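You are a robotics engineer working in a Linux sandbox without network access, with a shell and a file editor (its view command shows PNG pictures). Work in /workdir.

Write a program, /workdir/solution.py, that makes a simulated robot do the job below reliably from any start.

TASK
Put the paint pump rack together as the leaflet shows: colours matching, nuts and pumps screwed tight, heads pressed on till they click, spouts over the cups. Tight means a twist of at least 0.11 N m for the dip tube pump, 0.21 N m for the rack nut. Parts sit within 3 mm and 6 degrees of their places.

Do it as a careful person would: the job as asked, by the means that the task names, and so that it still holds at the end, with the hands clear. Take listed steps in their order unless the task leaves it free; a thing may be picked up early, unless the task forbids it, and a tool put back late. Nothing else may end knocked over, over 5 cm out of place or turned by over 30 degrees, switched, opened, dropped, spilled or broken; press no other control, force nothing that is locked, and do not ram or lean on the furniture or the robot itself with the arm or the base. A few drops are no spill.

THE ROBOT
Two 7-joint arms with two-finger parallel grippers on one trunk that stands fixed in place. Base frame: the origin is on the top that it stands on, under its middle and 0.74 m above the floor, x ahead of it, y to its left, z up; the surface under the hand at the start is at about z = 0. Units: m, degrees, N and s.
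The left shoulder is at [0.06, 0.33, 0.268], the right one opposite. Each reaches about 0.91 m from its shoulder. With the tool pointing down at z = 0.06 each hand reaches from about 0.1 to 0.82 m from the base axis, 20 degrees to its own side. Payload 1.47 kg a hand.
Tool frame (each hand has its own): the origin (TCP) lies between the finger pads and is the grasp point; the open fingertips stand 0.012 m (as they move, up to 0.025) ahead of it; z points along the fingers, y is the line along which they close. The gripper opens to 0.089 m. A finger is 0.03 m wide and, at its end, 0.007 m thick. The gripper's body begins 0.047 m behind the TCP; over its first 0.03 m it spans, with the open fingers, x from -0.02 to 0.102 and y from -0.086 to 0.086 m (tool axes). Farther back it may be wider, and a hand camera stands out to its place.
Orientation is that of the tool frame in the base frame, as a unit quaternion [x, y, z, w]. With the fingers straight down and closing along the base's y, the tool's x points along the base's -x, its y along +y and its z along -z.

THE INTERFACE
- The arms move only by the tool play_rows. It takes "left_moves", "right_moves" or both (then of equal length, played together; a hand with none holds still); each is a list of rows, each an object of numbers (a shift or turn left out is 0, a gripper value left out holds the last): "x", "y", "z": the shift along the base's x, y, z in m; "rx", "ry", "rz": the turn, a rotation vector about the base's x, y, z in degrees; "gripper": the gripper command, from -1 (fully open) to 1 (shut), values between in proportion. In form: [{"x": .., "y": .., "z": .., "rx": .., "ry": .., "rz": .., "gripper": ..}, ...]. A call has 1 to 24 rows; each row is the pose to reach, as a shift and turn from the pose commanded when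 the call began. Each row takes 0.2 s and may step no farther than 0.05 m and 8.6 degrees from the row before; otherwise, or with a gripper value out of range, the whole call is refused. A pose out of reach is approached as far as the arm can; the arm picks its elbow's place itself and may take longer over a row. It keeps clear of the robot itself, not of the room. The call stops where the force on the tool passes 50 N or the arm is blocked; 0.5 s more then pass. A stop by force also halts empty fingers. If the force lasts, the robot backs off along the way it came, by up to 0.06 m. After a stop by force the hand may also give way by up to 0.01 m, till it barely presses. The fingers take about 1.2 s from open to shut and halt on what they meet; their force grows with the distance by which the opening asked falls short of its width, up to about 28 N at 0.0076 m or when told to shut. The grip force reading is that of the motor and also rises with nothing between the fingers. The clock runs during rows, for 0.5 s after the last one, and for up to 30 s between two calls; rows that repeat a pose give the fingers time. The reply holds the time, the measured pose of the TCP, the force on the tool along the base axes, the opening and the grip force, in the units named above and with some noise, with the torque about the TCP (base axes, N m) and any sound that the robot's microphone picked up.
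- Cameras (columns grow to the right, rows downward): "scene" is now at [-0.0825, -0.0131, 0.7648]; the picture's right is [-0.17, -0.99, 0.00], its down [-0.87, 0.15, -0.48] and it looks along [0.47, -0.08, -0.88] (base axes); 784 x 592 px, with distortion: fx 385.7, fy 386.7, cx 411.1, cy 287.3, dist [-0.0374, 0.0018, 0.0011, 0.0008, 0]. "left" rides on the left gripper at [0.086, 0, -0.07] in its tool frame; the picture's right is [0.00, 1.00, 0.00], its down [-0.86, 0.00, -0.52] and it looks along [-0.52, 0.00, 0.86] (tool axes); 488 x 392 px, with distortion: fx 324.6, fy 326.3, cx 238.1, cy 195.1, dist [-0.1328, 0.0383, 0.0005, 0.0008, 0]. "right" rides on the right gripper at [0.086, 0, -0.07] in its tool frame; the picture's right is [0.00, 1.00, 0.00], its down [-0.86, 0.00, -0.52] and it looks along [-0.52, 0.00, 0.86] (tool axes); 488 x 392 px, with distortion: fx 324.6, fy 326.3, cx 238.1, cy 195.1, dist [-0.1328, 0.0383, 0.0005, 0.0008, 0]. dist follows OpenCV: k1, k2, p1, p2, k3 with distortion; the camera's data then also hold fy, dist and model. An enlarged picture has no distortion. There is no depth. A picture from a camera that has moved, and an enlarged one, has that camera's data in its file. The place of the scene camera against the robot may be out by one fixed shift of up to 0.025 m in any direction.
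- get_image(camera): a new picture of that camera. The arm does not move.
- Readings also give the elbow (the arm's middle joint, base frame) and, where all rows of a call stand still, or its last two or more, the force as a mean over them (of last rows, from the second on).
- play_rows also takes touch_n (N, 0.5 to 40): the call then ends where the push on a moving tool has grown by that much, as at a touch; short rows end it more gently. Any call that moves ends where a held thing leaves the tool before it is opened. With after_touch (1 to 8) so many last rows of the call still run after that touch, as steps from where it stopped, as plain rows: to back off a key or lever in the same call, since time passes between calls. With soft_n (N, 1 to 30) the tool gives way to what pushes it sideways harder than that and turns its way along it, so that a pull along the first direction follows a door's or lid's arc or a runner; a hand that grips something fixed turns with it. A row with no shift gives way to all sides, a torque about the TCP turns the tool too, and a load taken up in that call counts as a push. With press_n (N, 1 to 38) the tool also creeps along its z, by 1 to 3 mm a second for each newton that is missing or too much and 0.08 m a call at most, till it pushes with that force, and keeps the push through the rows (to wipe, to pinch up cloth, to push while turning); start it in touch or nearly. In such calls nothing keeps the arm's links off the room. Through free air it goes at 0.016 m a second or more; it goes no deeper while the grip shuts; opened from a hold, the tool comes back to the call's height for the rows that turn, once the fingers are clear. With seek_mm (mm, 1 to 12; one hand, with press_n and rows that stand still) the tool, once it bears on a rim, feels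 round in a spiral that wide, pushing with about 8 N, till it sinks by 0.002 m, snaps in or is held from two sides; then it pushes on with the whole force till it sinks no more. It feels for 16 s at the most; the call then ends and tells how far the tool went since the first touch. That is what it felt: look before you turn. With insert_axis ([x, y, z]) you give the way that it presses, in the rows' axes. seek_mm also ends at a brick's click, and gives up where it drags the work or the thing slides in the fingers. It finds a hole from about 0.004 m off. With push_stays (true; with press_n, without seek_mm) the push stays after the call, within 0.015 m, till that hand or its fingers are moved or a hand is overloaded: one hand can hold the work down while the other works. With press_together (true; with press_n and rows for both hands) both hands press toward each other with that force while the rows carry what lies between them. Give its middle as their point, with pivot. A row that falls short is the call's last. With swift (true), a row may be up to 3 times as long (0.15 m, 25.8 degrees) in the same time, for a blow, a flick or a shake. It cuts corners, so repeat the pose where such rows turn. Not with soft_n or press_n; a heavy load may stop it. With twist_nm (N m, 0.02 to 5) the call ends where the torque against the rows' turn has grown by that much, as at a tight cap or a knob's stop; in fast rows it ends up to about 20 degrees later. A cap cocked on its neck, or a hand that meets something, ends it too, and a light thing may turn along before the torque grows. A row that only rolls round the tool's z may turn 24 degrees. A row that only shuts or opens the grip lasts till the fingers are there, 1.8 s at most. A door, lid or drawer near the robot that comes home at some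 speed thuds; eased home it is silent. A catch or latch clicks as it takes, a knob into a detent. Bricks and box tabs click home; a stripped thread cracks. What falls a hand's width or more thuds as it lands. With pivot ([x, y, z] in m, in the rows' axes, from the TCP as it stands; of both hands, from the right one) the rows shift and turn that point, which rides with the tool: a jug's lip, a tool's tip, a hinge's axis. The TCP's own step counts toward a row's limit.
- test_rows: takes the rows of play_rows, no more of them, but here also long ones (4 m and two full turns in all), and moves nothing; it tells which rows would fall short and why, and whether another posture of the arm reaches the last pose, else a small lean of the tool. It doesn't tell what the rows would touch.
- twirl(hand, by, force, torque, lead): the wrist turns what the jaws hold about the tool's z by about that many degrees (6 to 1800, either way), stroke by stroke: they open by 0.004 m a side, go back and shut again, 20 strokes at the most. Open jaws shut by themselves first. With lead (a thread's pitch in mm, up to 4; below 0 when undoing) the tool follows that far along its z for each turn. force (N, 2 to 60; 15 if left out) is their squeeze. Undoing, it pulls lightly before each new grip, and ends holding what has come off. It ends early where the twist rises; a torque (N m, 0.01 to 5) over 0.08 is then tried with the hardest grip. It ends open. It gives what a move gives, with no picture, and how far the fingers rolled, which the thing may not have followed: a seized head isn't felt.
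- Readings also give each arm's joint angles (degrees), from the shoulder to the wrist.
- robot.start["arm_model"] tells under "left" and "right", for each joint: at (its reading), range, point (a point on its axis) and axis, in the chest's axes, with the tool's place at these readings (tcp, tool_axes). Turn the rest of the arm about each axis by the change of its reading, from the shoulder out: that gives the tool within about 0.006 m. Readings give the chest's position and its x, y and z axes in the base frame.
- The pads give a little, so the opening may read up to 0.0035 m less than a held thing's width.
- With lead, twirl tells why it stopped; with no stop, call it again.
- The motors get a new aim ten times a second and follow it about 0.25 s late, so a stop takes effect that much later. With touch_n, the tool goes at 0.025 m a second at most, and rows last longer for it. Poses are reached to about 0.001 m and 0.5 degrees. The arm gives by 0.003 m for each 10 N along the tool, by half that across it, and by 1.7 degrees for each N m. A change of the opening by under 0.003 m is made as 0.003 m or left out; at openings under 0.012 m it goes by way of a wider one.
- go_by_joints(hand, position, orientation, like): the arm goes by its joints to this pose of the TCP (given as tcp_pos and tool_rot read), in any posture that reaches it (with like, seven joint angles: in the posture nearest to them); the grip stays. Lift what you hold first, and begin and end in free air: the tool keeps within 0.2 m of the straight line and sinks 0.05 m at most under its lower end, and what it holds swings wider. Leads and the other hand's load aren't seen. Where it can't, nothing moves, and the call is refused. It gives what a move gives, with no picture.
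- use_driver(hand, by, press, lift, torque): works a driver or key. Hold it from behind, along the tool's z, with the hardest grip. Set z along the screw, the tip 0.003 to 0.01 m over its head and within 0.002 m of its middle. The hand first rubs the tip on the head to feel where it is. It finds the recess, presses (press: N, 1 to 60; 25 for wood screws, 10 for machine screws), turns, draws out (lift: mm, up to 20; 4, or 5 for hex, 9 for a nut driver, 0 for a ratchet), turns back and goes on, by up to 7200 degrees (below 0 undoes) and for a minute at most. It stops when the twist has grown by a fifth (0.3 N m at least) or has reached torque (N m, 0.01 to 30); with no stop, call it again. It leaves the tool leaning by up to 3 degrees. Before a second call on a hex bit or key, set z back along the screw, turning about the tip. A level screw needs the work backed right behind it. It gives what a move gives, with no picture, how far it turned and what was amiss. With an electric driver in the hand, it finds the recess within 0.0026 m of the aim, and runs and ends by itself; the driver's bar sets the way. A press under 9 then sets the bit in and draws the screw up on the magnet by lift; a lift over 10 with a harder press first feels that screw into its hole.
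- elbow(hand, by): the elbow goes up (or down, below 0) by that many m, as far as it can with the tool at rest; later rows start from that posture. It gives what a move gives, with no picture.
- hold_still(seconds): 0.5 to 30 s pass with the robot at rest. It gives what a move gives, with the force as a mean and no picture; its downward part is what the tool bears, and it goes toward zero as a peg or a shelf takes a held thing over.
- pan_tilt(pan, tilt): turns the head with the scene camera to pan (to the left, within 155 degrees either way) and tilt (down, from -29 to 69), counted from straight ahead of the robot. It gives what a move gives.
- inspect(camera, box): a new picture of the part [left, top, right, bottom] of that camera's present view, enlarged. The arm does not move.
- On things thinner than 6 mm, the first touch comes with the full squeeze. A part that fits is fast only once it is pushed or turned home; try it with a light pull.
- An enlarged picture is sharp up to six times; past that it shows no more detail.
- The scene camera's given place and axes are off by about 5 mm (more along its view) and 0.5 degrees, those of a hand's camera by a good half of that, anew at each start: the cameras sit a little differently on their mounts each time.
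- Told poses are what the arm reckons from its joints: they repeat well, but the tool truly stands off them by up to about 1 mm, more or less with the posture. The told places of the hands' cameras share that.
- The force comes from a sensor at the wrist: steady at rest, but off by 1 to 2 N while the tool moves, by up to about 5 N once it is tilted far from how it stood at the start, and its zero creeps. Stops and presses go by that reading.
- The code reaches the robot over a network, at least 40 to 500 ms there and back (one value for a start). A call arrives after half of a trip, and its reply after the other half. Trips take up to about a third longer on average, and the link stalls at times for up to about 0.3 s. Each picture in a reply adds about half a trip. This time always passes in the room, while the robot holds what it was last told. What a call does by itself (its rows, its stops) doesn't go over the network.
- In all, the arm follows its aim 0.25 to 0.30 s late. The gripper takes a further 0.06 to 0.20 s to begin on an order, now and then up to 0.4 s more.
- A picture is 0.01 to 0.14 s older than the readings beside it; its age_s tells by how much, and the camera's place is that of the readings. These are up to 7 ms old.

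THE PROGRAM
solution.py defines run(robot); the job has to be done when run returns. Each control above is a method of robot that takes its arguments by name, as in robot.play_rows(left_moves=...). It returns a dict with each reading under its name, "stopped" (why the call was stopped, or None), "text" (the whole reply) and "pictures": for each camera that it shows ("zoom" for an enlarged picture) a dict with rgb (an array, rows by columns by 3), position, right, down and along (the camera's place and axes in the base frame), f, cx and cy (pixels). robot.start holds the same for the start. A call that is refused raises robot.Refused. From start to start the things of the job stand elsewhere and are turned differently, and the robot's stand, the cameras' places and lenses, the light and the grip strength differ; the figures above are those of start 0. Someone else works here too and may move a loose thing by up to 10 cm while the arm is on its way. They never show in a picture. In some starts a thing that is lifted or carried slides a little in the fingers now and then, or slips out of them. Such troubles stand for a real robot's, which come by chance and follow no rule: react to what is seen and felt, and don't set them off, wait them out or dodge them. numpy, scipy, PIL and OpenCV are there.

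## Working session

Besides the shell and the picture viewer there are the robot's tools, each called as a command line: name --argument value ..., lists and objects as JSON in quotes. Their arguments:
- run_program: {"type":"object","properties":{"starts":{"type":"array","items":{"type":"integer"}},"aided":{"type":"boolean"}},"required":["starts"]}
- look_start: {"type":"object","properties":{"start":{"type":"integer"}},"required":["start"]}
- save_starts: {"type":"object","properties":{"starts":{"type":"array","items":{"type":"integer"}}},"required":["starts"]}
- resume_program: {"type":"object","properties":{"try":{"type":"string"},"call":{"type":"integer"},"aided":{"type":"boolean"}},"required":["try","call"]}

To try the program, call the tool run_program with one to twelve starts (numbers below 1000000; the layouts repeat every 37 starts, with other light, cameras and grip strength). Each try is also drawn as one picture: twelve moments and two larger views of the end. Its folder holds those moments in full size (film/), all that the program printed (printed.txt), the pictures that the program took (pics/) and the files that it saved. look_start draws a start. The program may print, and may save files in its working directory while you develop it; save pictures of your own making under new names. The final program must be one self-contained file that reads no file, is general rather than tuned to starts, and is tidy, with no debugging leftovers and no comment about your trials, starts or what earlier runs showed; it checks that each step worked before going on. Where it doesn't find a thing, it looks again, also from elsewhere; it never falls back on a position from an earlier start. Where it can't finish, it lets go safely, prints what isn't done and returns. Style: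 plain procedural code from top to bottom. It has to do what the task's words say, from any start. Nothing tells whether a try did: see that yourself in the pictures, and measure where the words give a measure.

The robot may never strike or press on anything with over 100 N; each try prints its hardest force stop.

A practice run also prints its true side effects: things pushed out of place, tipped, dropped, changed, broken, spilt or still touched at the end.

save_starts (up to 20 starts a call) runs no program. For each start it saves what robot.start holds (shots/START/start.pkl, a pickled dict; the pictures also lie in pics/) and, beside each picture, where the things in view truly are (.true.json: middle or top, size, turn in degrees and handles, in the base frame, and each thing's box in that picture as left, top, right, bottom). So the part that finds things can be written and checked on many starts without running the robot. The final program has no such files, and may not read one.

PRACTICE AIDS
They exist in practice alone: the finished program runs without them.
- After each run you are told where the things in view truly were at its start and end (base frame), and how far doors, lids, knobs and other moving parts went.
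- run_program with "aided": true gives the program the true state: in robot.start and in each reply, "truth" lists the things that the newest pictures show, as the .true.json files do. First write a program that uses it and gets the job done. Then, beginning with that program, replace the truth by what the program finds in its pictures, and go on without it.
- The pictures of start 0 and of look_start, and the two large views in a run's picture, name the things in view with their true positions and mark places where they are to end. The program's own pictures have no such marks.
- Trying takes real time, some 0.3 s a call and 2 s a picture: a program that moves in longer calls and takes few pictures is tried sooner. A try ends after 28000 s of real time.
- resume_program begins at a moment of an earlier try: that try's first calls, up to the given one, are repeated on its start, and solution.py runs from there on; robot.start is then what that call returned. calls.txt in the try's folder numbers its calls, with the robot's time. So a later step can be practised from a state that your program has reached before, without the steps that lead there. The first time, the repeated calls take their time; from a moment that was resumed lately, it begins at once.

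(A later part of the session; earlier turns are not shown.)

```bash
cd /workdir; cat src/25_looks.py src/50_camera.py src/60_see.py
```

```text
# ---------------------------------------------------------------- looks
# An outline is a table of points on edges. An edge shows where just one of its two faces is
# turned to the eye; its tint says how its inner side differs in colour from its outer one.
# An edge with a radius stands for the flank of a round body, and lies on that body's axis.

TINTS = {"any": (0, 0, 0), "light": (0.58, 0.58, 0.58), "dark": (-0.58, -0.58, -0.58),
         "red": (0.8, -0.4, -0.4), "yellow": (0.4, 0.4, -0.8), "blue": (-0.6, -0.2, 0.8),
         "wood": (0.7, 0, -0.7)}
NONE = np.zeros(3)


def edge_rows(points, tangents, face, other, out, tint, radius=0.0, slope=0.0):
    columns = np.broadcast_arrays(points, tangents, face, other, out, TINTS[tint])
    return np.column_stack([*columns, radius * np.ones(len(points)), np.full(len(points), slope)])


def ring(radius, z, tint, role="mark", x=0.0, y=0.0, count=24):
    """A circle round z: a mark on a top face, or the rim or the foot of a round body."""
    out = rotated(turn(Z, (np.arange(count) + 0.5) * 360 / count), X[None])[:, 0]
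    face, other = {"mark": (Z, NONE), "rim": (Z, out), "foot": (-Z, out)}[role]
    return edge_rows((x, y, z) + radius * out, np.cross(Z, out), face, other, out, tint)


def flanks(start, end, radii, tint, count=6):
    start, end = np.array(start, float), np.array(end, float)
    slope = (radii[1] - radii[0]) / length(end - start)
    return np.concatenate([
        edge_rows(np.linspace(start, end, count), unit(end - start), Z + X, -Z - X, NONE, tint,
                  side * np.linspace(*radii, count), slope) for side in (1, -1)])


def box_edges(solid, tint, spacing, marks=()):
    """A block's outline; the edges round the faces named in marks show as printed lines."""
    at, half, rounding = solid
    rows = []
    for a, b in itertools.combinations([*np.eye(3), *-np.eye(3)], 2):
        tangent = np.cross(a, b)
        if not tangent.any():
            continue
        span = np.abs(tangent) @ half
        steps = np.linspace(-0.8, 0.8, max(round(2 * span / spacing), 2))[:, None] * span
        radius = rounding * abs(tangent[2])
        points = carried(at, (a + b) * (half - radius) + steps * tangent)
        marked = [face for face in marks if max(face @ a, face @ b) > 0]
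        if marks and not marked:
            continue
        faces = (marked[0], NONE, a + b - marked[0]) if marked else (a, b, a + b)
        rows.append(edge_rows(points, *rotated(at, np.array([tangent, *faces])), tint, radius))
    return np.concatenate(rows)


def patch(tint, x, y, z, normal=NONE):
    """Points at which a thing shows a colour; without a normal they show from all sides."""
    return tint, np.stack(combinations(x, y, z), -1), normal


@functools.cache
def looks_of(kind, colour):
    """A thing's outline and its patches of colour."""
    if kind == "rack":
        edges = [box_edges(block((-0.089, 0.041), both(0.1692), (0.003, BASE_TOP)), "dark", 0.02)]
        patches = [patch("dark", (-0.07, -0.03, 0.02), (-0.13, -0.042, 0.042, 0.13), BASE_TOP, Z)]
        for tint, y in POCKET_Y.items():
            pocket = box_edges(block(both(0.0311), (y - 0.0311, y + 0.0311),
                                     (BASE_TOP, POCKET_TOP)), tint, 0.01)
            edges += [pocket[pocket[:, 2] > BASE_TOP + 0.002],
                      ring(0.0208, RING_TOP, "light", "rim", RING_X, y, 20)]
            patches += [patch(tint, both(0.029), (y - 0.015, y + 0.015), POCKET_TOP - 0.002),
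                        patch(tint, both(0.015), (y - 0.029, y + 0.029), POCKET_TOP - 0.002)]
        edges += [flanks((0, y, 0.05), (0, y, 0.108), (0.008, 0.008), "any") for y in POST_Y]
    elif kind == "cup ring":
        edges = [ring(0.0209, RING_TOP, "light", "rim"), ring(0.0171, RING_TOP, "dark"),
                 ring(0.0207, BASE_TOP, "light", "foot")]
        patches = []
    elif kind == "bottle":
        label = (0.022, 0.0775)
        edges = [ring(0.0128, BOTTLE_HEIGHT, "light", "rim"), ring(0.0108, BOTTLE_HEIGHT, "dark"),
                 box_edges(block(both(0.026), both(0.018), label), colour, 0.012, (X, -X)),
                 box_edges(block(both(0.018), both(0.026), label), colour, 0.012, (Y, -Y))]
        body = box_edges(block(both(0.026), both(0.026), (0.0006, 0.094), 0.008), "any", 0.012)
        edges.append(body[body[:, 2] < 0.09])
        patches = [patch(colour, *np.where(side[:2, None], 0.026 * side[:2, None], both(0.014)),
                         (0.028, 0.045, 0.072), side) for side in (X, -X, Y, -Y)]
    elif kind == "plate":
        edges = [box_edges(SOLIDS["plate"][0], "any", 0.012, (Z,))]
        edges += [ring(0.015, 0.008, "any", y=y, count=16) for y in POCKET_Y.values()]
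        edges += [ring(0.0045, 0.008, "any", y=y, count=10) for y in POST_Y]
        patches = []
    elif kind == "nut":
        edges = [ring(0.006, 0.02, "yellow"), ring(0.0148, 0.019, "dark", "rim", count=20),
                 ring(0.0148, 0.0065, "dark", "foot", count=12),
                 flanks(0.008 * Z, 0.017 * Z, (0.0152, 0.0152), "dark", 3),
                 ring(0.011, 0, "dark", "foot", count=12)]
        patches = [patch("dark", both(0.0075), both(0.0075), z, side)
                   for z, side in ((0.02, Z), (0.0065, -Z))]
        patches += [patch("dark", *0.015 * side[:2], 0.013, side) for side in (X, -X, Y, -Y)]
    elif kind == "pump":
        edges = [flanks(0.002 * Z, 0.014 * Z, (0.019, 0.019), colour),
                 ring(0.0183, 0, colour, "foot", count=16),
                 ring(0.0168, COLLAR_TOP - 0.001, colour, "rim", count=16),
                 flanks(-0.019 * Z, -0.004 * Z, (0.008, 0.008), "light", 4),
                 flanks(-0.029 * Z, -0.022 * Z, (0.0038, 0.007), "light", 2),
                 flanks(-0.088 * Z, -0.033 * Z, (0.0027, 0.0027), "light", 10),
                 flanks(0.03 * Z, 0.045 * Z, (0.0045, 0.0045), "light", 4),
                 ring(0.0035, STEM_TOP - 0.0003, "light", "rim", count=6),
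                 ring(0.002, -TUBE_LENGTH, "light", "foot", count=4)]
        patches = [patch(colour, both(0.01), both(0.01), (0.007, 0.014))]
    elif kind == "cup":
        edges = [ring(0.0199, 0.0403, "light", "rim"), ring(0.0189, 0.0403, "dark"),
                 flanks(0.006 * Z, 0.035 * Z, (0.0157, 0.0192), "any", 4),
                 ring(0.0154, 0, "any", "foot", count=12)]
        patches = []
    elif kind == "head":
        edges = [ring(0.0147, 0.0252, colour, "rim"), ring(0.0129, 0, colour, "foot", count=16),
                 flanks(0.002 * Z, 0.013 * Z, (0.0129, 0.0129), colour, 3),
                 flanks((0.02, 0, 0.0193), (0.049, 0, 0.0193), (0.0039, 0.0039), colour, 8),
                 flanks((0.0555, 0, 0.015), (0.0575, 0, 0.01), (0.0035, 0.0035), colour, 2)]
        patches = [patch(colour, both(0.007), both(0.007), 0.02),
                   patch(colour, (0.025, 0.035, 0.045, 0.052), 0, 0.0193)]
    elif kind == "stand":
        edges = [box_edges(SOLIDS["stand"][0], "wood", 0.02),
                 box_edges(SOLIDS["stand"][1], "any", 0.015, (Z,))]
        edges += [ring(0.009, STAND_TOP, "any", y=y, count=10) for y in STAND_HOLES]
        patches = [patch("wood", both(0.017), np.linspace(-0.1, 0.1, 6), STAND_TOP, Z)]
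    else:
        sheet = placed(turn(Y, LEAFLET_LEAN), [block((0, 0.001), both(0.21), (0.002, 0.299))])
        edges, patches = [box_edges(sheet[0], "light", 0.015, (-X,))], []
    return np.concatenate(edges), patches


def outline(rows, eye):
    """The outline's points as seen from the eye, their outward normals, and which of them show."""
    points, tangent, face, other, out = (rows[:, i:i + 3] for i in range(0, 15, 3))
    radius, slope = rows[:, 18:19], rows[:, 19:]
    sight = eye[..., None, :] - points
    along = dot(sight, tangent)[..., None]
    square = sight - along * tangent
    far = np.maximum(length(square), 1e-6)[..., None]
    side = np.cross(tangent, square / far)
    side *= np.sign(dot(side, out)[..., None] + 1e-6 * radius)
    lean = np.clip((np.abs(radius) + slope * along) / far, -1, 1)
    normals = lean * square / far + np.sqrt(1 - lean ** 2) * side
    sight = unit(sight)
    shows = np.where(other.any(1), (dot(sight, face) > 0) != (dot(sight, other) > 0),
                     dot(sight, face) > 0.2) & (np.abs(lean[..., 0]) < 0.8)
    return points + np.abs(radius) * normals, unit(normals - slope * tangent), shows
# ---------------------------------------------------------------- cameras
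# A view holds a picture with its camera's data; camera poses have x right, y down and z along.

def project(view, points):
    """The pixels at which the points show."""
    local = (points - place_of(view["pose"])) @ view["pose"][:3, :3]
    x, y = np.moveaxis(local[..., :2] / np.maximum(local[..., 2:], 1e-3), -1, 0)
    k1, k2, p1, p2, k3 = view["dist"]
    r2 = np.minimum(x * x + y * y, 2.5)
    scale = 1 + r2 * (k1 + r2 * (k2 + r2 * k3))
    return np.stack([view["cx"] + view["f"] * (x * scale + 2 * p1 * x * y + p2 * (r2 + 2 * x * x)),
                     view["cy"] + view["fy"] * (y * scale + 2 * p2 * x * y + p1 * (r2 + 2 * y * y))],
                    -1)


def camera_pose(picture):
    pose = shift(*picture["position"])
    axes = np.transpose([picture[key] for key in ("right", "down", "along")])
    pose[:3, :3] = Rotation.from_matrix(axes).as_matrix()
    return pose


def as_view(camera, picture):
    tools = {hand: tool_of(hand) for hand in HANDS}
    robot = [part for hand in HANDS for part in (
        balls_at(tools[hand], hand_balls(opening_of(hand))), *arm_balls(hand, joints_of(hand)))]
    robot += [balls_in(solid, 0.03) for solid in robot_solids(0) if place_of(solid[0])[2] < 0.6]
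    told = camera_pose(picture)
    image = picture["rgb"] / ROBOT["white"][camera]
    return {"camera": camera, "image": np.float32(image / np.percentile(image.mean(2), 60)),
            "told": told, "pose": told @ ROBOT["mounts"][camera], "tools": tools,
            "held": dict(HELD), "robot": np.concatenate(robot),
            "f": picture["f"], "fy": picture.get("fy", picture["f"]), "cx": picture["cx"],
            "cy": picture["cy"], "dist": picture.get("dist", np.zeros(5))}


def pose_in(view, name):
    """Where a thing was when the picture was taken."""
    for hand, (held, hold) in view["held"].items():
        if held == name:
            return view["tools"][hand] @ hold
    return THINGS[name]["pose"]


def picture(camera):
    return as_view(camera, command("get_image", camera=camera)["pictures"][camera])


def enlargement(camera, box):
    return as_view(camera, command("inspect", camera=camera, box=box)["pictures"]["zoom"])


def present_lens(camera):
    """The camera's data as it stands now, without a picture."""
    lens = dict(ROBOT["lenses"][camera])
    if camera in HANDS:
        lens["pose"] = tool_of(camera) @ lens["pose"]
    lens["pose"] = lens["pose"] @ ROBOT["mounts"][camera]
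    return lens


def close_up(camera, point, width):
    """An enlarged picture of about that width round the point."""
    lens = present_lens(camera)
    size = np.array(lens["image"].shape[1::-1])
    share = width * lens["f"] / length(point - place_of(lens["pose"])) / size[0]
    if share > 0.8:
        return picture(camera)
    half = size * max(share, 1 / 6) / 2
    middle = np.clip(project(lens, point), half, size - half)
    return enlargement(camera, np.r_[middle - half, middle + half].astype(int).tolist())


def aim_camera(point, direction, reach, hands):
    """Brings a hand's camera to look at the point from about that direction, and tells whose."""
    tilt, azimuth, roll, scale = combinations((0, 12, 25), range(0, 360, 60), range(0, 360, 30),
                                              (1, 1.3))
    keep = (tilt > 0) | (azimuth == 0)
    tilt, azimuth, roll, scale = tilt[keep], azimuth[keep], roll[keep], scale[keep]
    cameras = (shift(*point) @ turn(Z, heading(direction)) @ turn(Y, angle_between(direction, Z))
               @ turn(Z, azimuth) @ turn(Y, tilt) @ turn(Z, roll - azimuth)
               @ shift(z=reach * scale) @ turn(Y, 180))
    sight = ball_row(point + 0.02 * unit(place_of(cameras) - point), place_of(cameras), 0.006, 24)
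    hidden = solids_gap(sight, thing_solids() + robot_solids(0)) < 0
    best = (np.inf,)
    for hand in hands:
        solids = obstacles(hand)
        tools = cameras @ np.linalg.inv(ROBOT["lenses"][hand]["pose"])
        costs = tilt / 12 + (scale - 1) * 3 + 6 * hidden + np.maximum(tools[:, 2, 2] + 0.6, 0) * 3
        costs[solids_gap(balls_at(tools, tool_balls(hand)), solids + TABLE) < 0.02] = np.inf
        for chosen in np.array_split(np.argsort(costs), 13):
            if costs[chosen[0]] > best[0] - 1:
                break
            joints, strain = postures(hand, tools[chosen, None], solids)
            total = costs[chosen] + strain + np.abs(joints[:, 0] - joints_of(hand)).max(1) / 150
            best = min(best, (total.min(), hand, joints[total.argmin(), 0]), key=lambda b: b[0])
    if np.isinf(best[0]):
        raise Trouble("no camera can be brought to look there")
    bring(*best[1:])
    return best[1]


def wake(robot):
    """Takes in what the robot tells about itself at the start."""
    start = robot.start
    chest = shift(*start["chest position"])
    chest[:3, :3] = Rotation.from_matrix(np.transpose(start["chest axes"])).as_matrix()
    ROBOT.update(link=robot, reading=start, arms=start["arm_model"], chest=chest, lenses={},
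                 mounts={camera: np.eye(4) for camera in (*HANDS, "scene")}, white={},
                 sounds="", failures=[], surveyed=False, leftmost=start["left_tcp_pos"][1] + 0.15)
    for camera in ROBOT["mounts"]:
        rgb = start["pictures"][camera]["rgb"].reshape(-1, 3) + 1.0
        rgb = rgb[rgb.sum(1) > np.median(rgb.sum(1))]
        ROBOT["white"][camera] = np.median(rgb / rgb.sum(1, keepdims=True), 0)
        lens = ROBOT["lenses"][camera] = as_view(camera, start["pictures"][camera])
        if camera in HANDS:
            lens["pose"] = np.linalg.inv(tool_of(camera)) @ lens["pose"]
# ---------------------------------------------------------------- seeing

# What gives a thing away from above: a circle's height, radius and colour, and where it lies.
SIGNS = {"rack": (POCKET_TOP, 0.03, "yellow", [0]), "bottle": (BOTTLE_HEIGHT, 0.012, None, [0]),
         "plate": (0.008, 0.015, None, [*POCKET_Y.values()]), "nut": (0.019, 0.0148, "dark", [0]),
         "cup": (0.04, 0.0193, None, [0]), "head": (0.025, 0.0147, "own", [0]),
         "pump": (0.021, 0.016, "own", [0]), "stand": (STAND_TOP, 0.009, "wood", STAND_HOLES)}
# A part's heart is the height, on its axis, of the point that shows its colour from most sides.
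HEARTS = {"bottle": 0.05, "plate": 0.004, "nut": 0.012, "pump": 0.01, "cup": 0.02, "head": 0.015}
SYMMETRY = {"bottle": 90, "plate": 180, "stand": 180, "nut": 0, "cup": 0}


def looks(thing):
    """A thing's outline and colours; the outline of the rack includes the parts on it."""
    rows, patches = looks_of(thing["kind"], thing["colour"])
    parts = [part for part in THINGS.values() if "seat" in part and thing["kind"] == "rack"]
    for part in parts:
        more = looks_of(part["kind"], part["colour"])[0].copy()
        more[:, :15] = rotated(part["seat"], more[:, :15].reshape(-1, 3)).reshape(-1, 15)
        more[:, :3] += place_of(part["seat"])
        others = [solid for other in parts if other is not part
                  for solid in placed(other["seat"], SOLIDS[other["kind"]])]
        bare = solids_gap(np.c_[more[:, :3], np.zeros(len(more))][:, None], others) > -0.002
        rows = np.r_[rows, more[bare]]
    return rows, [] if len(parts) > 3 else patches


def sample(image, pixels):
    flat = pixels.reshape(-1, 2).astype(np.float32)
    table = np.resize(flat, (len(flat) // 1000 + 1, 1000, 2))
    values = cv2.remap(image, table, None, cv2.INTER_LINEAR, borderMode=cv2.BORDER_REPLICATE)
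    return values.reshape(-1, *image.shape[2:])[:len(flat)].reshape(
        pixels.shape[:-1] + image.shape[2:])


def ramp(values, low, high):
    return np.clip((values - low) / (high - low), 0, 1)


def colour_share(rgb, tint):
    """How well colours, given as parts of the table's brightness, agree with a tint."""
    r, g, b = np.moveaxis(rgb + 0.05, -1, 0)
    if tint == "red":
        return ramp(r / np.maximum(g, b), 1.35, 1.8)
    if tint == "blue":
        return ramp(b / np.maximum(r, g), 1.15, 1.5)
    if tint == "yellow":
        return ramp(g / b, 1.5, 2.0) * ramp(r / g, 1.45, 1.3)
    if tint == "wood":
        return ramp(r / b, 1.15, 1.3) * ramp(r / g, 1.5, 1.35)
    return ramp((r + g + b) / 3, *((1.0, 1.25) if tint == "light" else (0.85, 0.6)))


def edge_field(image, blur):
    """Where edges run: their normals with the angle doubled, so that both signs count alike."""
    image = np.log(cv2.GaussianBlur(image, (0, 0), 0.7) + 0.25)
    dx, dy = (cv2.Sobel(image, -1, i, 1 - i, scale=1 / 8) for i in (1, 0))
    xx, yy, xy = (cv2.transform(a * b, np.ones((1, 3))) for a, b in ((dx, dx), (dy, dy), (dx, dy)))
    field = np.dstack([xx - yy, 2 * xy]) / (xx + yy + 0.001)[..., None]
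    return cv2.GaussianBlur(field, (0, 0), blur) * np.float32(np.hypot(1, blur / 1.8))


def cover(view, without=()):
    """Notes, for each pixel, the distance beyond which the robot or a known thing hides all."""
    balls = [view["robot"]] + [balls_at(pose_in(view, name), thing_balls(thing["kind"]))
                               for name, thing in THINGS.items() if name not in without]
    balls = np.concatenate(balls)
    local = (balls[:, :3] - place_of(view["pose"])) @ view["pose"][:3, :3]
    depths = length(local)
    ahead = np.flatnonzero((local[:, 2] > 0.45 * depths) & (depths > balls[:, 3] + 0.03))
    balls, depths, along = balls[ahead], depths[ahead], local[ahead, 2]
    pixels = np.round(project(view, balls[:, :3]) / 2).astype(int)
    sizes = (np.maximum(balls[:, 3], 0.0045) * view["f"] / along / 2).astype(int)
    hides = np.full(np.array(view["image"].shape[:2]) // 2 + 1, np.inf, np.float32)
    depths = depths + balls[:, 3] + 0.006
    for i in np.argsort(-depths):
        cv2.circle(hides, pixels[i].tolist(), int(sizes[i]), float(depths[i]), -1)
    view["hides"] = hides


def in_sight(view, points, pixels):
    limit = np.array(view["image"].shape[1::-1]) - 3
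    inside = ((pixels > 2) & (pixels < limit)).all(-1)
    column, row = np.moveaxis((np.clip(pixels, 0, limit) / 2 + 0.5).astype(int), -1, 0)
    ray = points - place_of(view["pose"])
    far = length(ray)
    return inside & (far < view["hides"][row, column]) & (ray @ view["pose"][:3, 2] > 0.5 * far)


def agreement(thing, poses, views, slack):
    """How well the pictures bear out each pose of the thing, from 0 to 1, and how many
    pictures' worth of it they show. Edges may be off by the slack."""
    rows, patches = looks(thing)
    stride = 3 if slack > 0.001 else 1
    whole = min(len(rows), 200) / stride
    rows = rows[::stride]
    edges, colours = np.zeros((2, 2, len(poses)))
    for view in views:
        eye = place_of(view["pose"])
        ray = place_of(poses) - eye
        corner = np.degrees(np.arctan(np.hypot(*view["image"].shape[:2]) / 2 / view["f"]))
        margin = np.degrees(length(rows[:, :3]).max() / length(ray))
        near = np.flatnonzero(angle_between(ray, view["pose"][:3, 2]) < corner + margin)
        if not len(near):
            continue
        local = np.einsum("nij,ni->nj", poses[near, :3, :3], -ray[near])
        points, normals, shows = outline(rows, local)
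        points, normals = carried(poses[near], points), rotated(poses[near], normals)
        pixels = project(view, points)
        shows &= in_sight(view, points, pixels)
        if not shows.any():
            continue
        u, v = unit(project(view, points[shows] + 0.001 * np.cross(
            normals[shows], unit(points[shows] - eye))) - pixels[shows]).T
        blur = np.hypot(0.5, slack * view["f"] / np.median(length(ray[near])))
        field = sample(edge_field(view["image"], blur), pixels[shows])
        values = np.zeros(shows.shape)
        values[shows] = np.clip(field[:, 0] * (v * v - u * u) - field[:, 1] * 2 * u * v, -1, 1)
        edges[:, near] += values.sum(1), shows.sum(1)
        for tint, points, normal in patches:
            shows = dot(unit(local[:, None] - points), normal) > 0.2 * normal.any() - 1e-6
            points = carried(poses[near], points)
            pixels = project(view, points)
            shows &= in_sight(view, points - 0.012 * unit(points - eye), pixels)
            values = colour_share(sample(view["image"], pixels), tint)
            colours[:, near] += (values * shows).sum(1), shows.sum(1)
    scores = edges[0] / (edges[1] + 0.1 * whole)
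    if patches:
        scores *= 0.2 + 0.8 * ramp(colours[0] / (colours[1] + 0.5), 0, 0.8)
    return scores, edges[1] / (0.6 * whole)


def evidence(thing, poses, views, slack):
    """The pictures' agreement with each pose, counting for less where they show little of it."""
    scores, seen = np.concatenate([agreement(thing, part, views, slack)
                                   for part in np.array_split(poses, len(poses) // 4000 + 1)], 1)
    return scores * seen / (seen + 0.3)


def spots_of(thing, views, area, count):
    """The likeliest places of a thing's sign within the area, from the pictures laid flat."""
    height, radius, tint, _ = SIGNS[thing["kind"]]
    tint = thing["colour"] if tint == "own" else tint
    cell = 0.0015
    xs, ys = (np.arange(low, high, 4 * cell) for low, high in area)
    points = np.stack(combinations(xs, ys, height), -1).reshape(len(xs), len(ys), 3)
    size = (4 * len(ys), 4 * len(xs))
    sums = np.zeros((*size[::-1], 4), np.float32)
    for view in views:
        pixels = project(view, points)
        shows = cv2.resize(np.float32(in_sight(view, points, pixels)), size)
        if shows.any():
            dense = cell * view["f"] / (place_of(view["pose"])[2] - height)
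            image = cv2.GaussianBlur(view["image"], (0, 0), 0.3 * max(dense, 1))
            flat = cv2.remap(image, cv2.resize(np.float32(pixels), size), None, cv2.INTER_LINEAR)
            share = colour_share(flat, tint) if tint else 0 * shows
            sums += np.dstack([edge_field(flat, 0.7), share, shows > 0]) * shows[..., None]
    means = sums[..., :3] / (sums[..., 3:] + 0.3)
    down, across = np.mgrid[-28:29, -28:29] * cell
    out, doubled = np.hypot(down, across), 2 * np.arctan2(down, across)
    band = np.exp(-((out - radius) / cell) ** 2)
    disc, surround = out < max(radius, 0.014), np.abs(out - 0.034) < 0.006
    kernels = (band * np.cos(doubled) / band.sum(), band * np.sin(doubled) / band.sum(),
               disc / disc.sum() - (tint == "dark") * surround / surround.sum())
    scores = sum(cv2.filter2D(means[..., i], -1, kernels[i]) for i in range(3))
    peaks = np.argwhere((scores == cv2.dilate(scores, np.ones((11, 11)))) & (scores > 0.08))
    peaks = peaks[np.argsort(-scores[tuple(peaks.T)])[:count]]
    return np.c_[(peaks - 1.5) * cell + (xs[0], ys[0]), np.zeros(len(peaks))]


def stances(kind):
    """The poses that a thing may have on the table about the place of its sign."""
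    if kind == "pump":
        x, y, yaw, tilt = combinations(*[(-0.004, 0, 0.004)] * 2, range(0, 360, 6), (82, 90))
        return shift(x, y, SIGNS[kind][0]) @ turn(Z, yaw) @ turn(Y, tilt) @ shift(z=-HEARTS[kind])
    step = {"rack": 3, "plate": 1.5, "stand": 3}.get(kind, 6)
    yaw, y = combinations(np.arange(0, SYMMETRY.get(kind, 360) + 0.1, step), SIGNS[kind][3])
    return turn(Z, yaw) @ shift(y=y)


def find_edges(view, points, normals, tints, reach):
    """How far along its normal each point's edge lies, how strong it is, and a pixel's size."""
    pixel = np.median(length(points - place_of(view["pose"]))) / view["f"]
    count = int(2 * reach / pixel) + 5
    steps = np.arange(-count, count + 1) * pixel / 2
    profiles = sample(view["image"],
                      project(view, points[:, None] + steps[:, None] * normals[:, None]))
    change = (profiles[:, :-3] - profiles[:, 3:]) / (profiles.mean(1, keepdims=True) + 0.25)
    strength = np.where(tints.any(1)[:, None], dot(change, tints[:, None]),
                        length(change))
    steps = (steps[:-3] + steps[3:]) / 2
    nearness = np.exp(-0.5 * (steps / max(reach, pixel)) ** 2)
    best = (strength * nearness)[:, 1:-1].argmax(1) + 1
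    before, peak, after = (strength[np.arange(len(points)), best + i] for i in (-1, 0, 1))
    between = np.clip((before - after) / np.minimum(2 * (before + after) - 4 * peak, -1e-6), -1, 1)
    return steps[best] + between * pixel / 2, peak, pixel


def fit(thing, pose, views, doubt, reach=0.004, frame=None, calibrate=False):
    """Lays the thing's outline on the pictures' edges. The doubt gives the pose's spread, as
    three shifts and three turns in the frame, by default the thing's place with base axes.
    Returns the pose and the spread that is left in its place. May also correct the cameras."""
    rows, _ = looks(thing)
    frame = shift(*place_of(pose)) if frame is None else frame
    cameras = list(ROBOT["mounts"]) if calibrate else []
    spreads = np.concatenate(
        [doubt[:3], np.radians(doubt[3:])]
        + [[0.02 if camera == "scene" else 0.004] * 3 + [0.006] * 3 for camera in cameras]
        + [[0.002 if view["camera"] == "scene" else 0.0006] * 3 for view in views]) + 1e-7
    total = np.zeros(len(spreads))
    first = 6 + 6 * len(cameras)
    for reach in np.geomspace(reach, 0.0006, 7):
        matrix, pull = np.diag(spreads ** -2.0), -total / spreads ** 2
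        for i, view in enumerate(views):
            own = slice(first + 3 * i, first + 3 * i + 3)
            lens = dict(view, pose=moved(view["pose"], total[own]))
            eye = place_of(lens["pose"])
            points, normals, shows = outline(rows, (eye - place_of(pose)) @ pose[:3, :3])
            points, normals = carried(pose, points), rotated(pose, normals)
            shows &= in_sight(lens, points, project(lens, points))
            if shows.sum() < 6:
                continue
            points, normals = points[shows], normals[shows]
            offsets, strength, pixel = find_edges(lens, points, normals, rows[shows, 15:18], reach)
            slopes = np.zeros((len(points), len(spreads)))
            slopes[:, :3] = normals @ frame[:3, :3]
            slopes[:, 3:6] = np.cross(points - place_of(frame), normals) @ frame[:3, :3]
            slopes[:, own] = -normals
            if calibrate:
                j = 6 + 6 * cameras.index(view["camera"])
                slopes[:, j:j + 3] = -normals @ lens["pose"][:3, :3]
                slopes[:, j + 3:j + 6] = -np.cross(points - eye, normals) @ lens["pose"][:3, :3]
            noise = np.hypot(0.4 * pixel, 0.0003)
            weights = ramp(strength, 0.03, 0.12) / noise ** 2
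            weights /= (1 + (offsets / max(reach / 2, 1.5 * noise)) ** 2) ** 2
            matrix += slopes.T @ (slopes * weights[:, None])
            pull += slopes.T @ (weights * offsets)
        step = np.linalg.solve(matrix, pull)
        total += step
        pose = frame @ twisted(np.eye(4), step[:3], step[3:6]) @ np.linalg.inv(frame) @ pose
        for camera, (by, spin) in zip(cameras, step[6:first].reshape(-1, 2, 3)):
            remount(camera, ROBOT["mounts"][camera] @ twisted(np.eye(4), by, spin), views)
    return pose, np.sqrt(np.linalg.eigvalsh(np.linalg.inv(matrix)[:3, :3])[-1])


def remount(camera, correction, views):
    ROBOT["mounts"][camera] = correction
    for view in views:
        if view["camera"] == camera:
            view["pose"] = view["told"] @ correction


def stands(pose):
    """Whether a thing is upright on the table."""
    return abs(pose[2, 3]) < 0.0005 and pose[2, 2] > 0.9999


def fit_resting(thing, pose, views, reach=0.004):
    """Fits a thing that is at rest; one that stands on the table stays upright."""
    if stands(pose):
        return fit(thing, pose, views, (0.01, 0.01, 0, 0, 0, 8), reach)[0]
    heart = shift(*place_of(pose @ shift(z=HEARTS[thing["kind"]])))
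    return fit(thing, pose, views, (0.01, 0.01, 0.004, 8, 8, 8), reach, heart)[0]


def plain_candidates(thing, views, area):
    """Poses at which the thing may rest on the table within the area, in its usual stance."""
    kind = thing["kind"]
    if kind == "leaflet":
        x, y, yaw = combinations(np.arange(0.06, 0.3, 0.01), np.arange(-0.2, 0.2, 0.01),
                                 range(-12, 13, 3))
        groups = [moved(shift(x, y) @ turn(Z, yaw), place_of(THINGS["rack"]["pose"]))]
        slack = 0.005
    elif kind == "rack" and any("seat" in part for part in THINGS.values()):
        x, y = combinations(*[np.arange(-0.12, 0.121, 0.008)] * 2)
        groups = [moved(thing["pose"] @ turn(Z, yaw), np.c_[x, y, 0 * x])
                  for yaw in range(-28, 29, 4)]
        slack = 0.004
    else:
        count = 6 if kind in ("pump", "head", "rack") else 16
        groups = [moved(stances(kind), spot) for spot in spots_of(thing, views, area, count)]
        slack = 0.002
    if not groups:
        return []
    scores = agreement(thing, np.concatenate(groups), views, slack)[0].reshape(len(groups), -1)
    return [fit_resting(thing, groups[i][scores[i].argmax()], views, 2.5 * slack)
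            for i in np.argsort(-scores.max(1))[:5]]
```

```bash
cd /workdir; cat src/70_find.py src/75_watch.py src/80_plan.py
```

```text
# ---------------------------------------------------------------- finding things

SURE = 0.3  # the least agreement at which a thing counts as seen
WANTED = {**{name: (name, None) for name in ("rack", "leaflet", "stand")},
          **{f"{colour} bottle": ("bottle", colour) for colour in COLOURS},
          "plate": ("plate", None),
          **{f"{colour} head": ("head", colour) for colour in COLOURS},
          **{f"{colour} pump": ("pump", colour) for colour in COLOURS},
          **{f"nut {i}": ("nut", None) for i in (1, 2)},
          **{f"cup {i}": ("cup", None) for i in (1, 2, 3)}}


def new_thing(name):
    return dict(zip(("kind", "colour"), WANTED[name]))


def around(point, reach):
    return [(middle - reach, middle + reach) for middle in point[:2]]


def table_area():
    y = place_of(THINGS["rack"]["pose"])[1]
    return (-0.03, 0.75), (y - 0.7, y + 0.7)


def seats_of(name):
    """The free places at which the part may come to rest on the rack."""
    kind, colour = WANTED[name]
    ys = {"plate": [0], "nut": POST_Y, "cup": [*POCKET_Y.values()]}.get(kind) or [POCKET_Y[colour]]
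    taken = [part["seat"][1, 3] for part in THINGS.values()
             if part["kind"] == kind and "seat" in part]
    ys = [y for y in ys if all(abs(y - other) > 0.02 for other in taken)]
    return (THINGS["rack"]["pose"] @ shift(RING_X * (kind == "cup"), ys, FITS[kind][1])
            @ turn(Z, 180))


def berths(name):
    """The places at which a loose part may stick in something: its seats, or holes of the stand."""
    if WANTED[name][0] == "pump" and "stand" in THINGS:
        return np.r_[seats_of(name), THINGS["stand"]["pose"] @ shift(0, STAND_HOLES, STAND_TOP)]
    return seats_of(name)


def sticks(name, poses):
    near = distance(poses[..., None, :, :], berths(name)).min(-1) < 0.013
    return near & (poses[..., 2, 2] > 0.9)


def has_room(name, poses, tolerance):
    """Whether the part would be clear of all known things at these poses, or in a berth."""
    balls = thing_balls(WANTED[name][0])
    gaps = solids_gap(balls_at(poses, balls[::len(balls) // 20 + 1]),
                      thing_solids((name,)) + robot_solids(0) + TABLE)
    return (gaps > -tolerance) | sticks(name, poses)


def likely_hearts(name, views, area, count):
    """Random points just off a surface, most of them where all pictures show the part's colour."""
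    kind, colour = WANTED[name]
    tint = {"nut": "dark", "cup": "light"}.get(kind, colour)
    points = np.stack(combinations(*(np.arange(*span, 0.007) for span in (*area, (0.004, 0.19)))), -1)
    gaps = solids_gap(np.c_[points, np.zeros(len(points))][:, None], thing_solids((name,)) + TABLE)
    points = points[(gaps > min(0.4 * HEARTS[kind], 0.012)) & (gaps < 0.035)]
    sums, counts = np.zeros((2, len(points)))
    for view in views:
        pixels = project(view, points)
        shows = in_sight(view, points, pixels)
        edges = cv2.GaussianBlur(length(edge_field(view["image"], 1)), (0, 0), 10)
        signs = ramp(edges, 0, 0.15) * (colour_share(view["image"], tint) if tint else 1)
        sums += shows * sample(np.float32(cv2.blur(signs, (7, 7))), pixels)
        counts += shows
    weights = (sums / (counts + 0.7)) ** 5 + 1e-12
    return points[RANDOM.choice(len(points), count, p=weights / weights.sum())]


def shaken(poses, metres, degrees):
    """The poses, each shifted and turned at random by anything up to about that much."""
    by, spin = RANDOM.normal(size=(2, len(poses), 3)) / 20 ** RANDOM.random((2, len(poses), 3))
    steps = shift(*(metres * by).T)
    steps[:, :3, :3] = Rotation.from_rotvec(degrees * spin, degrees=True).as_matrix()
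    return poses @ steps


def fallen_candidates(name, thing, views, area):
    """Poses at which a part may lie anyhow: random guesses, of which the best are bred on."""
    kind, count = thing["kind"], 50000
    heart, body = shift(z=HEARTS[kind]), shift(z=-HEARTS[kind])
    tilts = RANDOM.choice((0, 90, 90, 90, 180), count) * (kind != "plate")
    poses = (shift(*likely_hearts(name, views, area, count).T) @ turn(Z, 360 * RANDOM.random(count))
             @ turn(Y, tilts) @ turn(Z, 90 * RANDOM.integers(4, size=count)))
    inside = [(np.abs(place_of(berth)[:2] - np.mean(area, 1)) < np.ptp(area, axis=1) / 2).all()
              for berth in berths(name)]
    poses = np.r_[shaken(poses, 0.006, 50),
                  shaken(np.repeat(berths(name)[inside], 500, 0) @ heart, 0.012, 40)]
    reach = (0.012, 0.1 if kind == "plate" else 0.012, 0.012)
    for slack, keep in ((0.004, 300), (0.003, 150), (0.002, 80), (0.002, 40), (0.0015, 8)):
        poses = poses[has_room(name, poses @ body, 0.004 + slack)]
        poses = poses[np.argsort(-evidence(thing, poses @ body, views, slack))]
        cells = np.c_[place_of(poses) / 0.012, 2 * poses[:, :3, 2]].round()
        best = poses[np.sort(np.unique(cells, axis=0, return_index=True)[1])[:keep]]
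        poses = np.r_[best, shaken(np.repeat(best, 6000 // keep, 0), reach, 60)]
    return [fit_resting(thing, pose, views, 0.003) for pose in best @ body]


def without_rings(view):
    """The view with the rack's cup rings blanked out; their dark insides look like nuts."""
    rims = np.concatenate([ring(0.018, RING_TOP, "any", x=RING_X, y=y) for y in POCKET_Y.values()])
    points, hides = carried(THINGS["rack"]["pose"], rims[:, :3]), view["hides"].copy()
    pixels = project(view, points)
    size = 0.002 * view["f"] / distance(view["pose"], THINGS["rack"]["pose"])
    for pixel in pixels[in_sight(view, points, pixels)]:
        cv2.circle(hides, (pixel / 2).round().astype(int).tolist(), round(size), 0, -1)
    return dict(view, hides=hides)


def note(name, pose):
    """Notes a thing's pose; what has been put on the rack goes along with it."""
    THINGS.setdefault(name, new_thing(name))["pose"] = pose
    if name == "rack":
        for thing in THINGS.values():
            if "seat" in thing:
                thing["pose"] = pose @ thing["seat"]


def best_match(name, views, area, fallen=False):
    """The evidence for the thing's likeliest pose within the area, and that pose."""
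    thing = THINGS.get(name) or new_thing(name)
    for view in views:
        cover(view, (name,))
    poses = plain_candidates(thing, views, area)
    if thing["kind"] in HEARTS:
        views = [*map(without_rings, views)] if thing["kind"] == "nut" else views
        if fallen or thing["kind"] == "pump":
            poses += fallen_candidates(name, thing, views, area)
        poses = [pose for pose in poses if has_room(name, pose, 0.006)]
    if not poses:
        return 0, None
    scores = evidence(thing, np.array(poses), views, 0.0006) * [1 + 0.1 * stands(p) for p in poses]
    return scores.max(), poses[scores.argmax()]


def search(name, views, area, fallen=False):
    """Notes where the pictures show the thing within the area, and tells whether they do."""
    score, pose = best_match(name, views, area, fallen)
    if score > SURE:
        note(name, pose)
    return score > SURE


def align_cameras(views):
    """Corrects the cameras' places till all of them agree on the rack."""
    rack = THINGS["rack"]
    for reach in (0.008, 0.003):
        for view in views:
            cover(view)
        rack["pose"], _ = fit(rack, rack["pose"], views, (0.01, 0.01, 0, 0, 0, 3), reach,
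                              calibrate=True)


def calibrate(views):
    """Finds the rack with the hands' cameras, and by it where the head's camera truly is."""
    rough = THINGS["rack"]["pose"]
    close = [view for view in views if view["camera"] in HANDS]
    if not search("rack", close, around(place_of(rough), 0.07)):
        raise Trouble("the hands' cameras do not see the rack")
    error = place_of(THINGS["rack"]["pose"]) - place_of(rough)
    remount("scene", shift(*error @ ROBOT["lenses"]["scene"]["told"][:3, :3]), views)
    align_cameras(views)


def search_table(views):
    """Looks for all that is still missing, and tells what has not been found."""
    for name in WANTED:
        if name not in THINGS:
            search(name, views, table_area())
    return [name for name in WANTED if name not in THINGS]
# ---------------------------------------------------------------- keeping track

def bearing(azimuth, tilt):
    return (turn(Z, azimuth) @ turn(Y, tilt))[:3, 2]


def view_of(point, direction, reach, hands=HANDS):
    """A list with a hand's picture of the point, or an empty one if no camera gets there."""
    try:
        return [picture(aim_camera(np.array(point), direction, reach, list(HELD) or hands))]
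    except Trouble:
        return []


def find_rack():
    pan, tilt = ROBOT["reading"]["head pan, tilt"]
    for left, down in ((0, 0), (20, 0), (-20, 0), (0, -15)):
        if left or down:
            command("pan_tilt", pan=pan + left, tilt=tilt + down)
        view = ROBOT["lenses"]["scene"] = picture("scene")
        if search("rack", [view], ((0.1, 0.7), both(0.55))):
            return place_of(THINGS["rack"]["pose"])
    raise Trouble("the rack is nowhere to be seen")


def survey():
    """Looks over the whole table, a second time from other places if something is missing."""
    for hand in HANDS:
        park(hand)
    rack = find_rack()
    views = [close_up("scene", rack + 0.04 * Z, 0.45)]
    views += [close_up("scene", np.array([0.33, rack[1] + y, 0.03]), 0.65) for y in both(0.38)]
    for hand in HANDS:
        side = -MIRROR[hand]
        for azimuth, tilt in ((180, 40), (90 * side, 35), (30 * side, 10)):
            views += view_of(rack + 0.03 * Z, bearing(azimuth, tilt), 0.33, [hand])
        for x, y in ((0.52, 0.14), (0.32, 0.14), (0.12, 0.14), (0.15, 0.45), (0.35, 0.45),
                     (0.55, 0.45)):
            views += view_of((x, rack[1] + side * y, 0), Z, 0.43, [hand])
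    calibrate(views)
    if search_table(views):
        search_table(views + second_views(0.4))
    ROBOT["surveyed"] = True
    align_cameras(views + [view for hand in HANDS for view in rolled_views(hand)])


def rolled_views(hand):
    """Close pictures of the rack, taken from one place with the wrist rolled all round."""
    rolls = np.copysign(1, joints_of(hand)[6]) * np.array([135, 45, -45, -135])
    for height in (0.09, 0.13, 0.17, 0.21):
        tool = THINGS["rack"]["pose"] @ shift(-0.02, 0, height) @ turn(Y, 180)
        tools, solids = tool @ turn(Z, np.arange(0, 360, 20)), obstacles(hand)
        joints, costs = postures(hand, tools[:, None], solids)
        if costs.min() < np.inf and solids_gap(balls_at(tools, tool_balls(hand)), solids).min() > 0.01:
            views = []
            for roll in rolls:
                bring(hand, np.r_[joints[costs.argmin(), 0, :6], roll])
                views.append(picture(hand))
            return views
    return []


def second_views(reach):
    middle = place_of(THINGS["rack"]["pose"])[1]
    return [view for y in (0.55, 0.3, 0.02, -0.3, -0.55) for x in (0.15, 0.35, 0.55)
            for view in view_of((x, middle + y, 0), bearing(60 * np.sign(-y), 15), reach)]


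def recheck(name, views):
    """Fits a resting thing anew, or seeks it close by. Tells whether the pictures show it;
    the answer is None where too little of its place is in sight."""
    thing = THINGS[name]
    for view in views:
        cover(view, (name,))
    poses = [fit_resting(thing, thing["pose"], views, 0.003)]
    if name == "rack":
        poses.append(fit(thing, thing["pose"], views, (0.0015, 0.0015, 0, 0, 0, 0.4), 0.002)[0])
    scores, seen = agreement(thing, np.array(poses), views, 0.0006)
    best = -1 if scores[-1] > scores[0] - 0.05 else 0
    pose, score, seen = poses[best], scores[best], seen[best]
    if seen < 0.35:
        return None
    if score > SURE:
        note(name, pose)
        return True
    return search(name, views, around(place_of(pose), 0.12), not stands(pose))


def views_round(point, reach, directions):
    return [view for azimuth, tilt in directions
            for view in view_of(point, bearing(azimuth, tilt), reach)]


def confirm(name, views, area):
    """Takes a closer look at the best match for a thing, and notes it if that bears it out."""
    score, pose = best_match(name, views, area, True)
    if score < 0.7 * SURE:
        return False
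    heart = place_of(pose @ shift(z=HEARTS.get(WANTED[name][0], 0.03)))
    close = views_round(heart, 0.24 + 0.1 * (name in ("rack", "plate")), ((60, 30), (180, 30), (300, 30)))
    views += close
    score, pose = best_match(name, close, around(heart, 0.1 if name == "plate" else 0.04), True)
    if score > 1.4 * SURE:
        note(name, pose)
    return score > 1.4 * SURE


def find(name):
    """Looks for a thing round the place where it last was, then all over the table, and then
    into the nooks of the rack and the stand. Returns the pictures that it has taken."""
    views, last = [], THINGS.get(name)
    if last:
        if name != "rack":
            del THINGS[name]
        place = place_of(last["pose"]) * (1, 1, 0) + 0.02 * Z
        views += views_round(place, 0.36, ((0, 0), (0, 35), (120, 35), (240, 35)))
        if confirm(name, views, around(place, 0.22)):
            return views
    views += second_views(0.38)
    if confirm(name, views, table_area()):
        return views
    for host in [host for host in ("rack", "stand") if host in THINGS]:
        place = place_of(THINGS[host]["pose"]) + 0.02 * Z
        views += views_round(place, 0.33, [(azimuth, 55) for azimuth in range(0, 360, 45)])
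        if confirm(name, views, around(place, 0.25)):
            return views
    raise Trouble(f"the {name} is nowhere to be seen")


def looks_at(hand, point, width):
    return [close_up(hand, point, width), close_up("scene", point, width)]


def measure_hold(hand, views):
    """Finds how the thing lies in the fingers, where it may have slid or swung."""
    name, hold = HELD[hand]
    thing, tool = THINGS[name], tool_of(hand)
    for view in views:
        cover(view, (name,))
    pads = tool @ shift(z=0.012)
    swivel = 4 if thing["kind"] == "head" else 0.5
    kept, _ = fit(thing, tool @ hold, views, (0.001, 0.0005, 0.001, 0.4, 0.6, swivel), 0.002, pads)
    x, z, pitch = combinations(*[np.linspace(-0.015, 0.015, 11)] * 2, range(-30, 31, 5))
    poses = pads @ shift(x, 0, z) @ turn(Y, pitch) @ np.linalg.inv(pads) @ tool @ hold
    scores = agreement(thing, poses, views, 0.002)[0] - 5 * np.hypot(x, z) - np.abs(pitch) / 600
    slid, _ = fit(thing, poses[scores.argmax()], views, (0.002, 0.0007, 0.002, 0.7, 6, swivel),
                  0.003, pads)
    scores, _ = agreement(thing, np.array([kept, slid]), views, 0.0006)
    HELD[hand] = name, np.linalg.inv(tool) @ (slid if scores[1] > scores[0] + 0.07 else kept)
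    return scores.max()
# ---------------------------------------------------------------- planning grips

# Where a thing can be held: the width there, the height, and how far the fingertips go beyond.
# Only the first grip will do for fitting the thing; the others get it out of a tight spot.
GRIPS = {"bottle": [(0.052, 0.082, (0.014, 0.008)), (0.026, 0.112, (0.008,))],
         "plate": [(0.047, 0.004, (0.0025,))],
         "nut": [(0.030, 0.013, (0.009, 0.004, 0.0))],
         "pump": [(0.038, 0.011, (0.008, 0.004)), (0.016, -0.018, (0.008, 0.004)),
                  (0.009, 0.045, (0.006,)), (0.0054, -0.048, (0.005,)), (0.0054, -0.07, (0.003,))],
         "cup": [(0.038, 0.034, (0.011, 0.005))],
         "head": [(0.029, 0.018, (0.012, 0.006, 0.001))]}
# The tool's lean at which a part can be fitted; below 0 the hand's camera hangs lower.
LEANS = {"bottle": range(-24, 25, 12), "plate": range(-24, 25, 12), "nut": [0],
         "pump": range(-75, 1, 15), "cup": range(-36, 37, 12), "head": [0]}
ANY_LEAN = range(-120, 121, 15)
SLACKS = (0.014, 0.007)  # how much wider than a thing the fingers open
LIFTS = np.outer([0.14, 0.09, 0.055, 0.03, 0], Z)


def grips_of(kind, grip, leans):
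    """Poses of the tool in the thing's frame, and what they cost."""
    width, height, reaches = grip
    lean, reach, roll, y = combinations(
        leans, reaches, {"head": (0, 180, 35, -35, 145, -145), "plate": 90}.get(kind, 0),
        np.linspace(-0.06, 0.06, 7) if kind == "plate" else 0)
    poses = (shift(y=y, z=height) @ turn(Z, roll) @ turn(Y, 180 + lean)
             @ shift(z=reach - fingertip(width)))
    return poses, (np.abs(lean) / 30 + (reaches[0] - reach) * 150 + np.abs(y) * 30
                   + 0.6 * (roll % 90 != 0))


def likenesses(kind):
    """The turns that leave a thing as it is."""
    return turn(Z, np.arange(0, 360, {"bottle": 90, "plate": 180, "head": 360}.get(kind, 15)))


def ways_out(name):
    """Steps in which the thing can be lifted without touching others, the plainest first."""
    kind, pose = THINGS[name]["kind"], THINGS[name]["pose"]
    ways = [LIFTS]
    if kind == "pump":
        ways += [np.outer([1, 1, 1, 0.03 / draw, 0], draw * pose[:3, 2])
                 + np.outer([0.14, 0.06, 0.006, 0.004, 0], Z) for draw in (0.04, 0.08)]
    ways += [LIFTS + np.outer([0.06, 0.06, 0.055, 0.03, 0], bearing(azimuth, 90))
             for azimuth in range(0, 360, 45)]
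    balls, solids = thing_balls(kind), neighbours(name, kind, pose) + robot_solids(0)
    steps = np.array([np.linspace(way[:-1], way[1:], 7).reshape(-1, 3) for way in ways])
    gaps = solids_gap(balls_at(moved(pose, steps), balls), solids)
    wanted = np.minimum(gaps[0, -1] + 0.15 * length(steps) - 0.001, 0.008)
    lack = np.maximum(wanted - gaps, 0).max(1)
    return [ways[i] for i in np.argsort(lack, kind="stable")
            if gaps[i].min() > min(0.001, gaps[0, -1]) - 0.002]


def finger_costs(name, pose, tools, width, slack=SLACKS[-1], lifts=LIFTS):
    """How tight it is for the open gripper on its way to each tool pose, given the thing's pose."""
    balls = hand_balls(width + slack)
    solids = thing_solids((name,)) + robot_solids() + room_solids()
    costs = np.full(tools.shape[:-2], np.inf)
    free = tools[..., 2, 2] < 0.1
    own = placed(pose, SOLIDS[THINGS[name]["kind"]])
    for opening in (width + 0.003, width + slack):
        if free.any():
            free[free] = solids_gap(balls_at(tools[free], hand_balls(opening)),
                                    own + placed(shift(z=0.001), TABLE), 0.002) > 0
    gaps = np.full(free.shape, 0.02)
    for i, lift in enumerate([*np.linspace(lifts[4], lifts[3], 3), *lifts[2::-1]]):
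        if not free.any():
            return costs
        swept = balls_at(moved(tools[free], lift), balls)
        gaps[free] = np.minimum(gaps[free], solids_gap(swept, solids, 0.02))
        if i < 4:
            free[free] = solids_gap(swept, own, 0.002) > 0
        free &= gaps > 0.002
    return np.where(free, 4 * (1 - gaps / 0.02) ** 2 + 6 * np.abs(tools[..., 2, 1]), np.inf)


def best_reach(hand, tools, costs, lifts=LIFTS, near=None, wrist=None):
    """The cheapest of these tool poses for the arm: its cost, its number and the posture above.
    Poses that have gone wrong before are left out."""
    for failed, tool in ROBOT["failures"]:
        if failed == hand:
            costs = np.where(alike(tools, tool, 0.015, 20), np.inf, costs)
            costs = costs + (distance(tools, tool) < 0.05)
    order = np.argsort(costs)[:24]
    order = order[np.isfinite(costs[order])]
    if not len(order):
        return np.inf, None, None
    joints, strain = postures(hand, moved(tools[order, None], lifts), obstacles(hand), near)
    rolls = joints[:, 0, 6]
    total = costs[order] + strain + (np.abs(rolls - joints_of(hand)[6]) / 600 if wrist is None
                                     else np.abs(rolls - MIRROR[hand] * wrist) / 25)
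    return total.min(), order[total.argmin()], joints[total.argmin(), 0]


def plan_pick(name, goals, grips, leans):
    """How to pick the thing up so that the same hand can put it at one of the goals."""
    kind, pose = THINGS[name]["kind"], THINGS[name]["pose"]
    ways = ways_out(name)
    for grip, lifts, slack in itertools.product(grips, ways, SLACKS):
        holds, likings = grips_of(kind, grip, leans)
        holds = likenesses(kind) @ holds[:, None]
        costs = finger_costs(name, pose, pose @ holds, grip[0], slack, lifts)
        least, best = likings + costs.min(1), {"cost": np.inf}
        for i in np.argsort(least):
            if least[i] >= best["cost"] - 1:
                break
            puts = goals[:, None] @ holds[i]
            put_costs = None
            for hand in HANDS:
                cost, j, joints = best_reach(hand, pose @ holds[i], costs[i], lifts)
                if cost + likings[i] >= best["cost"]:
                    continue
                if put_costs is None:
                    put_costs = np.ravel([finger_costs(name, goal, tools, grip[0])
                                          for goal, tools in zip(goals, puts)])
                cost += likings[i] + best_reach(hand, puts.reshape(-1, 4, 4), put_costs,
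                                                near=joints)[0]
                if cost < best["cost"]:
                    best = {"cost": cost, "hand": hand, "joints": joints, "lifts": lifts,
                            "grip": holds[i, j], "width": grip[0], "slack": slack}
        if np.isfinite(best["cost"]):
            return best
    return None


def plan_put(hand, goals, wrist):
    """Where the held thing is to go, of the goals and their likenesses, and the posture above."""
    name, hold = HELD[hand]
    poses = goals[:, None] @ likenesses(THINGS[name]["kind"])
    tools = poses @ np.linalg.inv(hold)
    costs = [finger_costs(name, goal, own, THINGS[name]["width"]) for goal, own in zip(goals, tools)]
    cost, best, joints = best_reach(hand, tools.reshape(-1, 4, 4), np.ravel(costs),
                                    near=joints_of(hand), wrist=wrist)
    if np.isinf(cost):
        raise Trouble(f"the {name} cannot be put there as it is held")
    return poses.reshape(-1, 4, 4)[best], joints


def free_places(name):
    """Poses on the bare table near the rack at which the thing would lie clear of all else."""
    kind, middle = THINGS[name]["kind"], place_of(THINGS["rack"]["pose"])[1]
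    x, y, yaw = combinations(np.arange(0.18, 0.55, 0.025), middle + np.arange(-0.45, 0.46, 0.025),
                             range(90, 271, 45) if kind in ("pump", "head", "plate") else 0)
    poses = shift(x, y) @ turn(Z, yaw)
    if kind == "pump":
        poses = poses @ shift(z=0.019) @ turn(Y, 90)
    gaps = solids_gap(balls_at(poses, thing_balls(kind)), thing_solids() + robot_solids(), 0.07)
    costs = np.hypot(x - 0.35, y - 0.7 * middle) * 4 - gaps * 60
    order = np.argsort(costs)[:12]
    return poses[order[gaps[order] > 0.015]]
```

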